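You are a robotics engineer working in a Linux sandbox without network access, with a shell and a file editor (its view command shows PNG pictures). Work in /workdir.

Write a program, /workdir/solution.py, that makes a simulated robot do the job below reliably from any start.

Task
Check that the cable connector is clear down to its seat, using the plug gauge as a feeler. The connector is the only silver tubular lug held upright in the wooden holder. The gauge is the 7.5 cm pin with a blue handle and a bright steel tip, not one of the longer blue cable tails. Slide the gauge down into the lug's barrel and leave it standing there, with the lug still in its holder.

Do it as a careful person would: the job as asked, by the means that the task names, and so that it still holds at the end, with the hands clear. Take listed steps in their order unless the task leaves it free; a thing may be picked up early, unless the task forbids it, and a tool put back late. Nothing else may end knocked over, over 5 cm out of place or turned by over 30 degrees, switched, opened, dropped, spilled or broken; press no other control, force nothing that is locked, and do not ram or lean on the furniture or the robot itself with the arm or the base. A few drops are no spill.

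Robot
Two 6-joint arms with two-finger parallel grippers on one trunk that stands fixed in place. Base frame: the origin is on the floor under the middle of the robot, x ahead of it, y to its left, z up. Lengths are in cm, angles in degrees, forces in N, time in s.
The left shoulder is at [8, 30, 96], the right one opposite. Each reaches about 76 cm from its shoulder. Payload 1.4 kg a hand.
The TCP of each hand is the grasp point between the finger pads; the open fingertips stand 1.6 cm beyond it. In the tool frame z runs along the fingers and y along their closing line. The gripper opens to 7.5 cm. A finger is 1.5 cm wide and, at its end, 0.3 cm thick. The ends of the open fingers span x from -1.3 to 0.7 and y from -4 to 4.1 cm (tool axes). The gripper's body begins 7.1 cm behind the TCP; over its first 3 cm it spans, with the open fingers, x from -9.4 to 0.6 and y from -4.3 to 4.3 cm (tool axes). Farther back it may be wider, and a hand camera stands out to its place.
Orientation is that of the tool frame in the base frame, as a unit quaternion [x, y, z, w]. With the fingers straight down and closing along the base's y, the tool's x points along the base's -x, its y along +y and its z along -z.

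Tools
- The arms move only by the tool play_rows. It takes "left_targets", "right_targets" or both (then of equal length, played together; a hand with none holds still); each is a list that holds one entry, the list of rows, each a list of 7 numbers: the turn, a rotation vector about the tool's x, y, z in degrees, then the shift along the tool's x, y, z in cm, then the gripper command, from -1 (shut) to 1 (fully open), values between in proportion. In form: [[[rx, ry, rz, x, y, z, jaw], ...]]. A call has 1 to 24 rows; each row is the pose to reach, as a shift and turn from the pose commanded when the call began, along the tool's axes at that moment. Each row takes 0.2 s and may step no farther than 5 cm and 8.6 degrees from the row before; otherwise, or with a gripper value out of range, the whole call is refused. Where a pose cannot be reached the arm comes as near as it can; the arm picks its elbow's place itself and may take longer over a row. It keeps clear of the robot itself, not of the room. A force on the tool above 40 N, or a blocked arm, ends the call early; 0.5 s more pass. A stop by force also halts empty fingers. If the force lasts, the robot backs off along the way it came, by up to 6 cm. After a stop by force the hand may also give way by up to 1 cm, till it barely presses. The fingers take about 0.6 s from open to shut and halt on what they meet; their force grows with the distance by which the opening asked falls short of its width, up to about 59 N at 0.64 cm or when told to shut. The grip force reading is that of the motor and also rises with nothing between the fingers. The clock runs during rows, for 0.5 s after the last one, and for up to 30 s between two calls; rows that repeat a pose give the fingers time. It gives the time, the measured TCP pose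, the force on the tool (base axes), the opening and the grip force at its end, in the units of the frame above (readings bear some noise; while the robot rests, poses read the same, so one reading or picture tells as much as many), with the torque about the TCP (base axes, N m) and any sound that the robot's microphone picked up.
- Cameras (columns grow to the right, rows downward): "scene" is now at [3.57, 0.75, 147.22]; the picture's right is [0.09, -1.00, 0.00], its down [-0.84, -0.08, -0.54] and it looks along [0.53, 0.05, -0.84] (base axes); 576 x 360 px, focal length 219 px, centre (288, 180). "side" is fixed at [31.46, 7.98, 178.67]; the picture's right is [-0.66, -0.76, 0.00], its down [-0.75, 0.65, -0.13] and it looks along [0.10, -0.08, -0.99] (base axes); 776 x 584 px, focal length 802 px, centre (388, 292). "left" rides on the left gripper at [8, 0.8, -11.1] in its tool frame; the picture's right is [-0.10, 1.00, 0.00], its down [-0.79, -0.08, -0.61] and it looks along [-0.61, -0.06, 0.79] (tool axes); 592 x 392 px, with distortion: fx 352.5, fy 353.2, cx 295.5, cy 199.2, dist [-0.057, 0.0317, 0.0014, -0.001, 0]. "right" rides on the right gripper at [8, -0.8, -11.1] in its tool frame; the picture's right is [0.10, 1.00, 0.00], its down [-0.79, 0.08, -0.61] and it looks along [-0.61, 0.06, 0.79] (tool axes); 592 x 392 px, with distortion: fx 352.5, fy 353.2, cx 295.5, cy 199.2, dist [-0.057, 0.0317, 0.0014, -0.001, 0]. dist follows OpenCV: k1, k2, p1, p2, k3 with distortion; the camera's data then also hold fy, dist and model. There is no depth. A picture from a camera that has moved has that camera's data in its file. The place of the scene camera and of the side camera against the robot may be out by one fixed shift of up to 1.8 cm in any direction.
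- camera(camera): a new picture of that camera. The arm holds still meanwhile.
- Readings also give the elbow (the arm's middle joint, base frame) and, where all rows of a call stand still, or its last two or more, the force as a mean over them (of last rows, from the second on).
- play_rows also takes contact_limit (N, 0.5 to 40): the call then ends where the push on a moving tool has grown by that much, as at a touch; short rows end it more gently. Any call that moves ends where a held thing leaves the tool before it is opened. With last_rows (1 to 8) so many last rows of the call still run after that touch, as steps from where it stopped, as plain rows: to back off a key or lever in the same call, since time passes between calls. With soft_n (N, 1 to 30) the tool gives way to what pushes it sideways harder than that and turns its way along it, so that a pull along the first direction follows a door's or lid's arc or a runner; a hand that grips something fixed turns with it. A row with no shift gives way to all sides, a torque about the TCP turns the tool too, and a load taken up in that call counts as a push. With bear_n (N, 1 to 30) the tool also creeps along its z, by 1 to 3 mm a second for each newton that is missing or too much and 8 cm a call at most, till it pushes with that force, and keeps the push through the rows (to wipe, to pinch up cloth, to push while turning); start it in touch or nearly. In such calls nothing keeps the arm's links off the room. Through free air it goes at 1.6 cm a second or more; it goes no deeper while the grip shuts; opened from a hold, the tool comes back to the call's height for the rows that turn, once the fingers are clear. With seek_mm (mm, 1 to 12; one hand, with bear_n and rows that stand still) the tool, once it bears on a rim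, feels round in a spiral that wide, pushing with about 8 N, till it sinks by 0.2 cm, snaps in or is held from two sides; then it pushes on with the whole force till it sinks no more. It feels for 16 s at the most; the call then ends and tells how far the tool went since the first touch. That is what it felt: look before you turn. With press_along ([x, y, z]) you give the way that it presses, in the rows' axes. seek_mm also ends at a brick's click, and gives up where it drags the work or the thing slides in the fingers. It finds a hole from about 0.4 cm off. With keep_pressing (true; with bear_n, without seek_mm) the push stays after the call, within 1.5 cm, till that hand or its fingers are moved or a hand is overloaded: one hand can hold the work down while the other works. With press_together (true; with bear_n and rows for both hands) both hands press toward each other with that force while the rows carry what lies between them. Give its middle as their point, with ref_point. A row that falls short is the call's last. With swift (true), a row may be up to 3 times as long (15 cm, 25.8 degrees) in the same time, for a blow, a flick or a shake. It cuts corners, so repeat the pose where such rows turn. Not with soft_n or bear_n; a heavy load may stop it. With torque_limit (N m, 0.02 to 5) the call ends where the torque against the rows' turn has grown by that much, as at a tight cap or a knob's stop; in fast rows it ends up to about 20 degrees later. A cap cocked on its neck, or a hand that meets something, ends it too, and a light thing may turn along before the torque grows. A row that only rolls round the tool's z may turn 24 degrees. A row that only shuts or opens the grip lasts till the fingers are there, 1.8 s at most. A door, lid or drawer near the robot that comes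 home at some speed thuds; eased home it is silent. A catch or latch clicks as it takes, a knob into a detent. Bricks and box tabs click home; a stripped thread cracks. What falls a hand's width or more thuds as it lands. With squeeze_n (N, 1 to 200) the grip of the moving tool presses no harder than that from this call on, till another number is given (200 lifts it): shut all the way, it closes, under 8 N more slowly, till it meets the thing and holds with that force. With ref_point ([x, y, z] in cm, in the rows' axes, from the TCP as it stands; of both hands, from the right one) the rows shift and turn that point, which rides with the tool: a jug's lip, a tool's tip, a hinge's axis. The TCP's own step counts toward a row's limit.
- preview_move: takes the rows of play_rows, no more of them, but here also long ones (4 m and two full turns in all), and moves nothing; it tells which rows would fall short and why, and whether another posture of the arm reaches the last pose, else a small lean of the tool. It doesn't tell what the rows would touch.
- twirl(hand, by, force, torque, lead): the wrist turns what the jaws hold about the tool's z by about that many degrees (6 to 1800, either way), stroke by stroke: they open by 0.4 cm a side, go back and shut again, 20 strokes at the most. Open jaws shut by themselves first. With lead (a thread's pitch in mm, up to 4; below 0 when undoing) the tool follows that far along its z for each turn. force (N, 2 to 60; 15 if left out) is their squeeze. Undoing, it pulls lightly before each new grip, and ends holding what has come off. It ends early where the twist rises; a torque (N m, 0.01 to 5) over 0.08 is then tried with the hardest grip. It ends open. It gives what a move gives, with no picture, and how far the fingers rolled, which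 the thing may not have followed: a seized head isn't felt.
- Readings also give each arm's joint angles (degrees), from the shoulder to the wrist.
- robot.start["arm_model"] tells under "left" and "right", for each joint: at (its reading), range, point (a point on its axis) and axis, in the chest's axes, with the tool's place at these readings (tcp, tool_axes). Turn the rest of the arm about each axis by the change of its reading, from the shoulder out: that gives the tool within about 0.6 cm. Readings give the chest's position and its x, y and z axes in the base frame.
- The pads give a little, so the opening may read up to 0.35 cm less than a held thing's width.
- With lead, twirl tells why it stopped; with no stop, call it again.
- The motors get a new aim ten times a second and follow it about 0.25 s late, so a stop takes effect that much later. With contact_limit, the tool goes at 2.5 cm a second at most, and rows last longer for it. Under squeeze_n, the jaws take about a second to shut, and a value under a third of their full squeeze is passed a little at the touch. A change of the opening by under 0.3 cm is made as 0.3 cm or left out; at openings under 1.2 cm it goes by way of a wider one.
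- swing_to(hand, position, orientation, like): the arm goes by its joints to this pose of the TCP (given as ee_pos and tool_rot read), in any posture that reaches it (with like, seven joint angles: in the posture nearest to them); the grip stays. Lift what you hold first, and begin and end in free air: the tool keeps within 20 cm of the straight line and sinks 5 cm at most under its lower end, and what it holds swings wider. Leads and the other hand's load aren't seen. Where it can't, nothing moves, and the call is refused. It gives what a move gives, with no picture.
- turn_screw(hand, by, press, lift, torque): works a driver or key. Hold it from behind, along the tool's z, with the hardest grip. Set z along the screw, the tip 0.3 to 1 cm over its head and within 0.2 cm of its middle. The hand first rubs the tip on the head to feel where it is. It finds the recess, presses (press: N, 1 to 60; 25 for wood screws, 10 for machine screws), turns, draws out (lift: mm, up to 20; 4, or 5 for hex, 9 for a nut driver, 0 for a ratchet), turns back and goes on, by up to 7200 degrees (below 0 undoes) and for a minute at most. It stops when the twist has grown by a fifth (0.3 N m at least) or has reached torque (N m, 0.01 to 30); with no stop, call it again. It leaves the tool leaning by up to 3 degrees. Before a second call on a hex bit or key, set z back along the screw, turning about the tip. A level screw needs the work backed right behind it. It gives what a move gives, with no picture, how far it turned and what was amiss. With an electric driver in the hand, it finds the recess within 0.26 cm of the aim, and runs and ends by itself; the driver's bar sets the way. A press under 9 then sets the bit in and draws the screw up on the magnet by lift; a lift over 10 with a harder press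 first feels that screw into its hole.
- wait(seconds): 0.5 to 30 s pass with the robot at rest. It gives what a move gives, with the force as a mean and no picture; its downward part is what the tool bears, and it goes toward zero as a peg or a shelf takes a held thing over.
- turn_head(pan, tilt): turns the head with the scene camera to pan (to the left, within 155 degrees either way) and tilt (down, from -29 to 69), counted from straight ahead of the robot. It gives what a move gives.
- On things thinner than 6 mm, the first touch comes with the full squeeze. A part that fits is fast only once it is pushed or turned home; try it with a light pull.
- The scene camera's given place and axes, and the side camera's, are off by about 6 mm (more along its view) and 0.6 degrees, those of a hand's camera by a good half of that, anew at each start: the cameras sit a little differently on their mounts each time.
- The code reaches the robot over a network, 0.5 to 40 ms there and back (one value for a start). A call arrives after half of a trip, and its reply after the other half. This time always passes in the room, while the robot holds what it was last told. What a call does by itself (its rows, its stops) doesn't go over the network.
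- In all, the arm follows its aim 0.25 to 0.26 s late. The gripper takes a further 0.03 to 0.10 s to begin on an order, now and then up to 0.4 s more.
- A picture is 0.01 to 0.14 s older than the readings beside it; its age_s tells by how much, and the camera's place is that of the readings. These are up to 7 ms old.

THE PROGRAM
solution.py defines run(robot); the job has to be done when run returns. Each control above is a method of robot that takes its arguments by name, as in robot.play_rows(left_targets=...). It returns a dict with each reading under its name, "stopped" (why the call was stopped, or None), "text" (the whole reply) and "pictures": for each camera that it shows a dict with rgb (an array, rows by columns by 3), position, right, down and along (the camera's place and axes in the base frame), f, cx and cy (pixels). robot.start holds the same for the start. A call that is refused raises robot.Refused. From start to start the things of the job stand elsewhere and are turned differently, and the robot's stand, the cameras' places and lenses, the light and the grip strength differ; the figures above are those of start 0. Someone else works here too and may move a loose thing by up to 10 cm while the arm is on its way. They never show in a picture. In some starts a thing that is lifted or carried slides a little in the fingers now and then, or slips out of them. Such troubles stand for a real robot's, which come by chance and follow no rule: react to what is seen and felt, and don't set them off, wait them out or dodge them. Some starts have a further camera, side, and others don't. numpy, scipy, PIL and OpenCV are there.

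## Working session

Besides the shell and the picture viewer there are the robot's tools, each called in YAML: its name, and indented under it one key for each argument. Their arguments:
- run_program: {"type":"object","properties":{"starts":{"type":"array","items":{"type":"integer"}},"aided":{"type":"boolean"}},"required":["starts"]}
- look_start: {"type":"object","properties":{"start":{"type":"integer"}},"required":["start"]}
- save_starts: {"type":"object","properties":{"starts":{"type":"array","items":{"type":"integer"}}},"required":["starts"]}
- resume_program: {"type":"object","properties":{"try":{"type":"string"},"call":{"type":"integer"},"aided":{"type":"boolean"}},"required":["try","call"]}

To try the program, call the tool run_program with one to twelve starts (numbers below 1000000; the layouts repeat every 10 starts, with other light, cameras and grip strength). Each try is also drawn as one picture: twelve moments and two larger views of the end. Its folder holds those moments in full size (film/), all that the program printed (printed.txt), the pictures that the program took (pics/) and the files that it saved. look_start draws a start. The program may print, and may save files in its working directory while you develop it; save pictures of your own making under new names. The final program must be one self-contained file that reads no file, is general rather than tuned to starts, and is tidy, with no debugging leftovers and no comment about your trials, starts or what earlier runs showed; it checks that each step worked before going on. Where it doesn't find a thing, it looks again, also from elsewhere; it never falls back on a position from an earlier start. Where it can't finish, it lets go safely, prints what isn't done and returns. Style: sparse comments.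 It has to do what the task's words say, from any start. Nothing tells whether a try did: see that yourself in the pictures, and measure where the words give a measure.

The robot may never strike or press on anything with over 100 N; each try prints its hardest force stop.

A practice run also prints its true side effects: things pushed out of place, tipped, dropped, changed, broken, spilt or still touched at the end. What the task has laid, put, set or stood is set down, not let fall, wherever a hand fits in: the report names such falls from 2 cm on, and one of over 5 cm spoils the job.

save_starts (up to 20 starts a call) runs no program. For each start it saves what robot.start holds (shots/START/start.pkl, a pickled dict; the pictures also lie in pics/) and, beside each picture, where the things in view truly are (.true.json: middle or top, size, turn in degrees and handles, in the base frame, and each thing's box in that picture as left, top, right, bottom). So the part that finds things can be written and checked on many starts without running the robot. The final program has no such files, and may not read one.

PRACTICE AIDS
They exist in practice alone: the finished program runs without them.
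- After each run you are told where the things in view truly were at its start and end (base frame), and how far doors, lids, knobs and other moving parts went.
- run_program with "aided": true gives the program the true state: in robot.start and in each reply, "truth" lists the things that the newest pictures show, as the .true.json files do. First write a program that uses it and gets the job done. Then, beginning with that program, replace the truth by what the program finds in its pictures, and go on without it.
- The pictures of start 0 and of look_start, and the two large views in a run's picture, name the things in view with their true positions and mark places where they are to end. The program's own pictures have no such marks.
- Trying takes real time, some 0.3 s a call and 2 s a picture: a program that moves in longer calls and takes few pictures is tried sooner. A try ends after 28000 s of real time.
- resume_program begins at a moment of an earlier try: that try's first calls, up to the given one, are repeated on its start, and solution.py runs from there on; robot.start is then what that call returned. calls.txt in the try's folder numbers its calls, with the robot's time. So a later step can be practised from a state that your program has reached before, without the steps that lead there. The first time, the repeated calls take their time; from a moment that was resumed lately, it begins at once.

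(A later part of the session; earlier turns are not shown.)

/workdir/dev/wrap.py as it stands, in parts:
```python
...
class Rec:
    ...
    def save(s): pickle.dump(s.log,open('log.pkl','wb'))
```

```bash
cd /workdir; python - <<'E'
from PIL import Image, ImageDraw
d='runs/021_start544786/pics/'
n=['009_right','013_left','016_left','020_right','024_left','030_right','034_left','037_left','041_right']
W=Image.new('RGB',(592*3,392*3))
for i,k in enumerate(n):
    im=Image.open(d+k+'.png').convert('RGB'); ImageDraw.Draw(im).text((5,5),k,fill='yellow'); W.paste(im,((i%3)*592,(i//3)*392))
W.save('/tmp/survey_sheet.png')
E
sed -n '/^class Job/,/^def run/p' solution.py | head -230
```

```text
class Job:
    def __init__(self, robot):
        self.robot, self.room = robot, Room()
        readings = dict(robot.start)
        self.arms = left, right = [Arm(robot, name, readings, self.room) for name in HANDS]
        left.other, right.other = right, left
        self.bench_map, self.handles, self.scene_shift = None, [], np.zeros(3)
        self.haven = self.watch = None

    @property
    def carrier(self):
        return next((arm for arm in self.arms if arm.grasp is not None), None)

    def clear_view(self):
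        for arm in self.arms:
            arm.line(pose(tool_axes(0, 10), arm.pose[:3, 3] + [-5, 0, 6]), 2)
            arm.line(arm.park_pose(), 3)

    def overview(self):
        """Finds the things roughly with the head camera."""
        for arm in self.arms:
            arm.park()
        for pan, tilt in ((0, 55), (22, 50), (-22, 50), (0, 42)):
            self.robot.turn_head(pan=pan, tilt=tilt)
            view = View(self.robot.camera(camera="scene")["pictures"]["scene"])
            view.pose = shifted(view.pose, self.scene_shift)
            holder, self.handles = spot_holder(view, self.room.bench), spot_handles(view, self.room.bench)
            if holder is not None:
                self.room.holder, self.bench_map = holder, BenchMap(view, self.room.bench)
                self.room.crimper = spot_crimper(view, self.room.bench, self.bench_map.yaw)
                return
        raise Trouble("the holder is not in view")

    def close_looks(self, points, dip):
        """Pictures of the points from the hands, the best place first and then one of the other hand's."""
        plans = [(merit - 100 * i, arm, tool) for arm in self.arms
                 for i, (merit, tool) in enumerate(plan_looks(arm, points, dip))]
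        for _, arm, tool in sorted(plans, key=lambda plan: -plan[0]):
            arm.other.park()
            if comfort(*arm.rate(tool, OPEN)) > 0.9:
                arm.travel(tool, OPEN)
                yield arm, arm.look()

    def survey_holder(self):
        """Finds at which end of the holder the lug stands, and what the head camera's places are out by."""
        rough, found = self.room.holder, []
        for arm, view in self.close_looks(place(rough, CORNERS), 42):
            camera = fit_holder(view, rough)
            if camera is None:
                continue
            contrasts = [find_mouth(view, camera, RIM * (end, 1, 1))[1] for end in (1, -1)]
            found.append((*holder_seen(arm, view, camera, rough), *contrasts))
            *middle, here, there = np.mean(found, 0)
            if len(found) > 1 and abs(here - there) > 0.3:
                break
        if not found or abs(here - there) < 0.3:
            raise Trouble("no upright lug is seen on the holder")
        if abs(middle[2] - self.room.bench) > 1.6:
            self.room.bench = middle[2]
        self.room.holder = pose(rough[:3, :3] @ about("z", 180.0 * (there > here)), (*middle[:2], self.room.bench))
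        shift = self.room.holder[:3, 3] - rough[:3, 3]
        if np.linalg.norm(shift) < 4.5:
            self.scene_shift = self.scene_shift + shift * (1, 1, 0)
            self.handles = [handle + shift for handle in self.handles]
            self.bench_map.cells += shift
            if self.room.crimper is not None:
                self.room.crimper = shifted(self.room.crimper, shift)

    def locate_gauge(self):
        around_holder = place(self.room.holder, [(9, 0, HANDLE_RADIUS), (-9, 0, HANDLE_RADIUS)])
        for rough in [*self.handles[:3], *around_holder]:
            for tried, (_, view) in enumerate(self.close_looks(rough + ring(4, 6), 55)):
                gauge = find_gauge(view, self.room.bench, rough, 12)
                if gauge is not None:
                    middle = np.r_[gauge[:2, 3], self.room.bench + HANDLE_RADIUS]
                    return pose(gauge[:3, :3], (middle + rough) / 2 if np.linalg.norm(middle - rough) < 3.5 else middle)
                if tried == 2:
                    break
        raise Trouble("the gauge is not found")

    def pick(self, arm, gauge, options):
        """Takes the gauge by its handle. If it lies so that the chosen grasp won't do, returns how it lies."""
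        grasp, bench = best_grasp(arm, gauge, options)[0], self.room.bench
        arm.other.park()
        tool = gauge @ grasp
        arm.travel(shifted(tool, HOVER * UP), PICK_OPENING)
        for _ in range(4):
            gauge = find_gauge(arm.look(), bench, gauge[:3, 3], 7)
            if gauge is None:
                arm.failed.append(tool)
                raise Trouble("the gauge is not under the hand")
            higher = np.clip(gauge[2, 3] - HANDLE_RADIUS - bench, -0.7, 1)
            gauge[2, 3] = bench + HANDLE_RADIUS
            tool = gauge @ grasp
            off, twist = np.linalg.norm((tool - arm.pose)[:2, 3]), angle_between(tool, arm.pose)
            if at_bench(arm, tool) < min(0.5, best_grasp(arm, gauge, options)[1] - 0.1) or twist > 25 or off > 4:
                return gauge
            if off < 0.5 and twist < 3.5:
                break
            arm.settle(shifted(tool, (higher + HOVER - 0.4) * UP), 0.3, 2)
        arm.settle(shifted(tool, (higher + 1.7) * UP), 0.2, 2)
        if not arm.sink(tool[:3, 3], 3.5):
            raise Trouble("the fingers did not come down on the bench")
        arm.grip(1.8)
        arm.grip(0)
        arm.grasp, self.haven = grasp, tool
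        if not arm.holding:
            arm.failed.append(tool)
            self.let_go(arm, PICK_OPENING, LIFT)
            raise Trouble("the fingers missed the handle")
        arm.draw_back(LIFT)
        return None

    def set_down(self, arm, inserters):
        """Lays the gauge ready for the insertion, or else for a handier grasp. Returns how it lies, and for whom."""
        berths = self.bench_map.berths(self.haven[:3, 3], self.room.holder)
        for takers, options in ((inserters, FEW_FINAL_GRASPS), ([arm.other], FEW_GRASPS), ([arm], FEW_GRASPS)):
            plan = plan_set_down(arm, takers, options, *berths)
            if plan is not None:
                gauge, grasp = plan
                arm.other.park()
                self.lay(arm, gauge @ grasp)
                return gauge, takers
        raise Trouble("there is no good place to lay the gauge down")

    def lay(self, arm, tool):
        arm.travel(shifted(tool, HOVER * UP))
        arm.settle(shifted(tool, 2 * UP), 0.5, 1)
        if not arm.sink(tool[:3, 3], 4):
            raise Trouble("the gauge did not come down on the bench")
        self.let_go(arm, PICK_OPENING, LIFT)

    @staticmethod
    def let_go(arm, opening, way):
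        arm.grasp = None
        arm.grip(opening)
        arm.draw_back(way)

    def choose_grasps(self, seen, inserters, takers):
        """The arm that is to pick the gauge up, and the grasps that it may use."""
        direct = {arm: best_grasp(arm, seen[arm], FINAL_GRASPS)[1] for arm in inserters}
        arm = max(direct, key=direct.get)
        if direct[arm] > 0.9:
            return arm, FINAL_GRASPS
        ease = {arm: best_grasp(arm, seen[arm], ANY_GRASPS)[1] for arm in self.arms}
        arm = max(ease, key=lambda arm: min(ease[arm], 1.5) + 0.6 * (arm in takers))
        if ease[arm] < 0.3:
            raise Trouble("the gauge lies where no hand can take it")
        return arm, ANY_GRASPS

    def take_gauge(self):
        """Gets the gauge into the hand that is to insert it, laying it down another way round if need be."""
        merits = {arm: plan_insertion(arm, FINAL_GRASPS[0][0])[0] for arm in self.arms}
        takers = inserters = [arm for arm in self.arms if merits[arm] > max(merits.values()) - 1]
        if not inserters:
            raise Trouble("there is no room for a hand at the lug")
        seen, looked = dict.fromkeys(self.arms, self.locate_gauge()), set()
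        for _ in range(8):
            arm, options = self.choose_grasps(seen, inserters, takers)
            gauge = self.pick(arm, seen[arm], options)
            if gauge is not None:
                # The two arms' readings differ a little, so each keeps to its own sight of the gauge.
                if arm.other not in looked or distance_between(gauge, seen[arm.other]) > 3.5:
                    seen[arm.other] = gauge
                seen[arm] = gauge
                looked.add(arm)
            elif options is FINAL_GRASPS:
                return
            else:
                gauge, takers = self.set_down(arm, inserters)
                seen, looked = dict.fromkeys(self.arms, gauge), set()
        raise Trouble("the gauge could not be taken the right way round")

    def insert(self, arm):
        """Guides the pin into the barrel by the other hand's camera, and lets go once it is seen at the seat."""
        _, facing, posts = plan_insertion(arm, arm.grasp)
        if facing is None:
            raise Trouble("there is no room for the hand at the lug")
        holder, watch = self.room.holder, Watch(arm.other, posts)
        stance = upright(place(holder, RIM), facing, *STAGING) @ arm.grasp
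        arm.other.park()
        arm.travel(stance)
        self.watch, doubted = watch, False
        gauge = watch.gauge(np.linalg.inv(holder) @ arm.pose @ np.linalg.inv(arm.grasp), with_rim=True)
        probes = [np.zeros(3), np.zeros(3), *ring(0.25, 5)[[0, 2, 4, 1, 3]], *ring(0.45, 5)]
        for tries in range(60):
            if watch.seated(gauge):
                self.let_go(arm, RELEASE_OPENING, way_back(arm))
                if not watch.seated(watch.gauge(gauge), LUG_PLAY):
                    raise Trouble("the gauge did not stay in the barrel")
                return
            in_hand = np.linalg.inv(arm.pose) @ holder @ gauge
            off = holder[:3, :3] @ (place(gauge, TIP) - watch.rim - probes[0])
            lean = holder[:3, :3] @ np.degrees(np.cross(gauge[:3, 0], -UP))
            if guide(arm, off, lean, np.interp(tries, (4, 12), (3.5, 6.5)), stance):
                probes.append(probes.pop(0))  # should the pin land on the rim, the next try aims a little aside
            if tries > 5 and tries % 3 == 0:
                watch.step_aside()
            guess = np.linalg.inv(holder) @ arm.pose @ in_hand
            height = place(guess, TIP)[2] - RIM[2]
            gauge = watch.gauge(guess, with_rim=height > 1)
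            doubted = not doubted and height > -0.5 and gauge[:3, 0] @ guess[:3, 0] < np.cos(np.radians(7))
            if doubted:  # a sudden tilt counts only once it is seen again
                gauge = guess
        raise Trouble("the pin did not go down into the barrel")

    def free_hands(self):
        """Lays a gauge that is still held down where it was taken, and brings the fingers into free air."""
        arm = self.carrier
        if arm is not None:
            tip = place(arm.pose @ np.linalg.inv(arm.grasp), TIP) - place(self.room.holder, RIM)
            at_lug = self.watch is not None and np.linalg.norm(tip[:2]) < 3.5
            if arm.width <= EMPTY:
                self.let_go(arm, PICK_OPENING, at_lug * way_back(arm))
            else:
                if at_lug:
                    arm.draw_back(max(2.5 - tip[2], 0.5) * UP)
                    arm.draw_back(way_back(arm))
                self.watch = None
                arm.other.park()
                self.lay(arm, self.haven)
        for arm in self.arms:
            if arm.pose[2, 3] < self.room.bench + 3:
                arm.draw_back(LIFT)

    def seated_after_all(self):
        watch, self.watch = self.watch, None
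        gauge = watch and track_gauge(watch.sights(), upright(watch.rim, 0, -BORE_DEPTH), 35)
        return gauge is not None and watch.seated(gauge, LUG_PLAY)
```

View /tmp/survey_sheet.png

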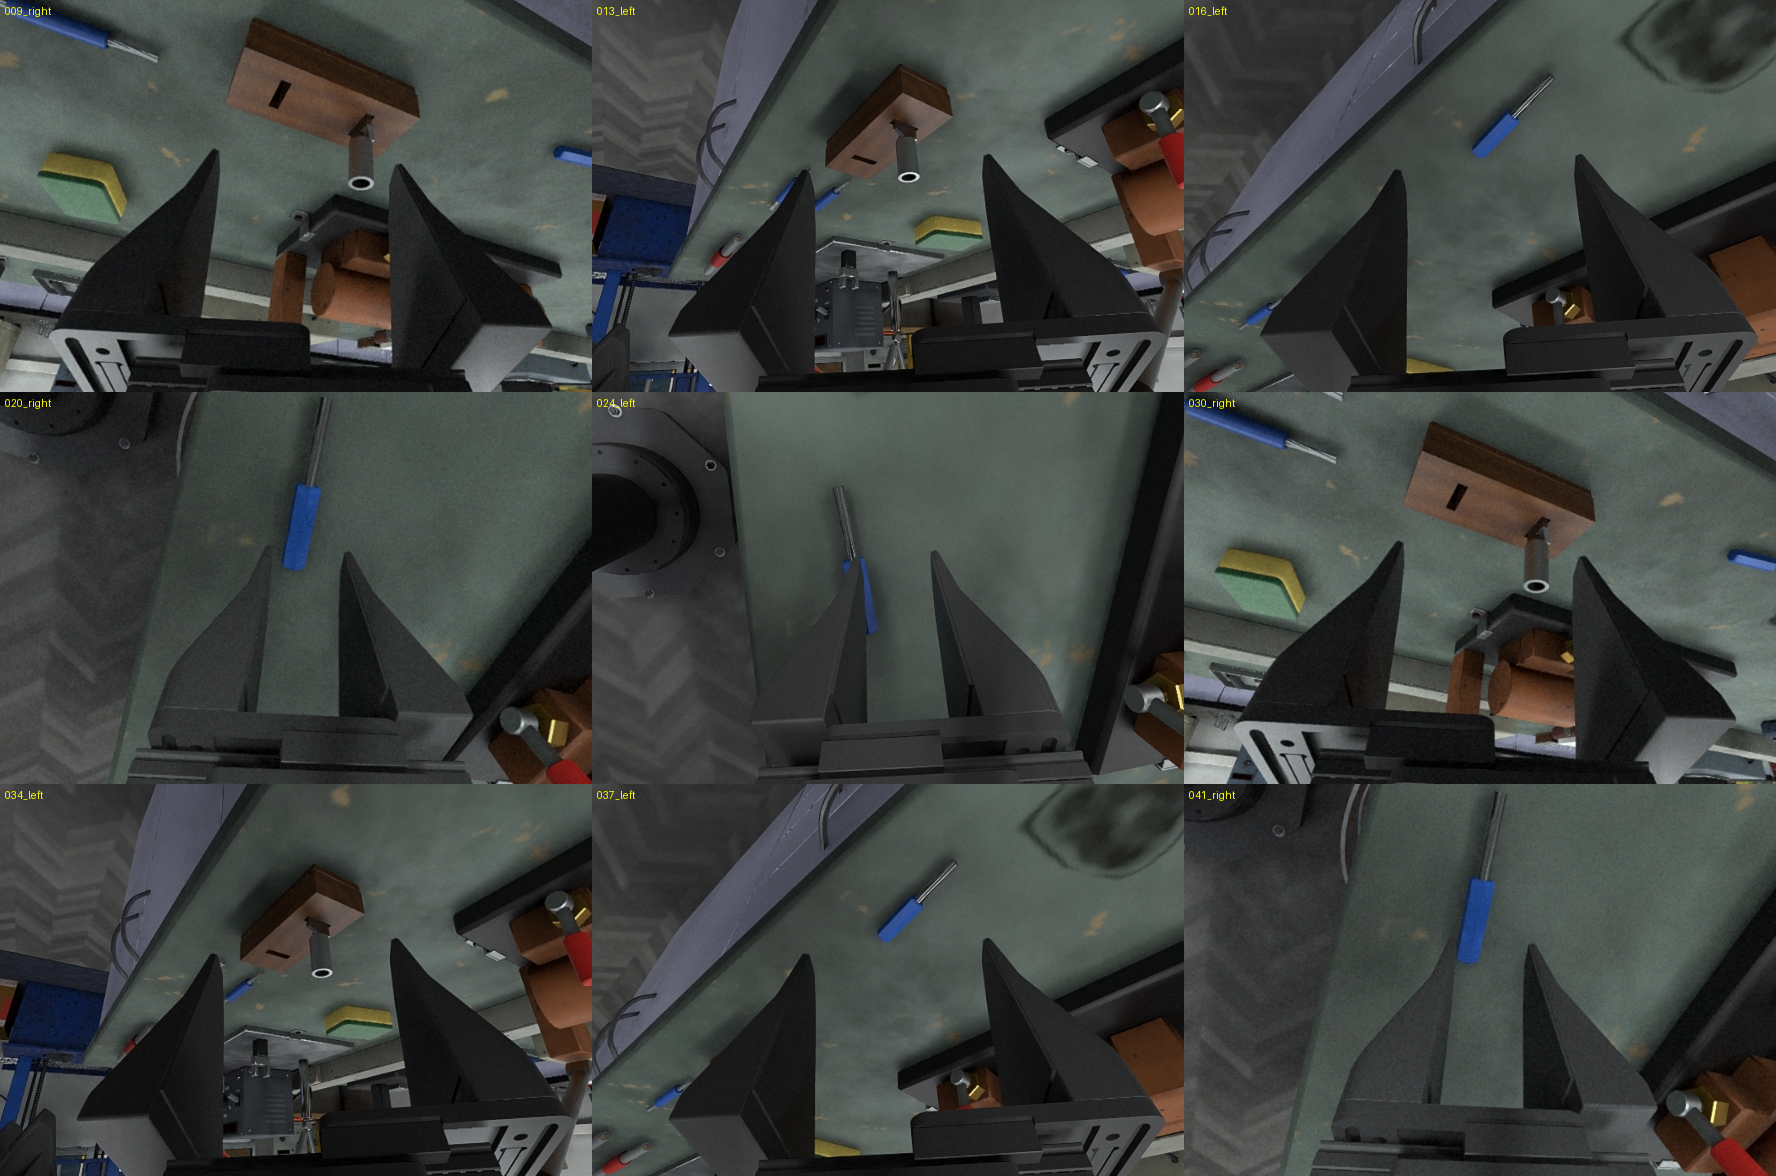

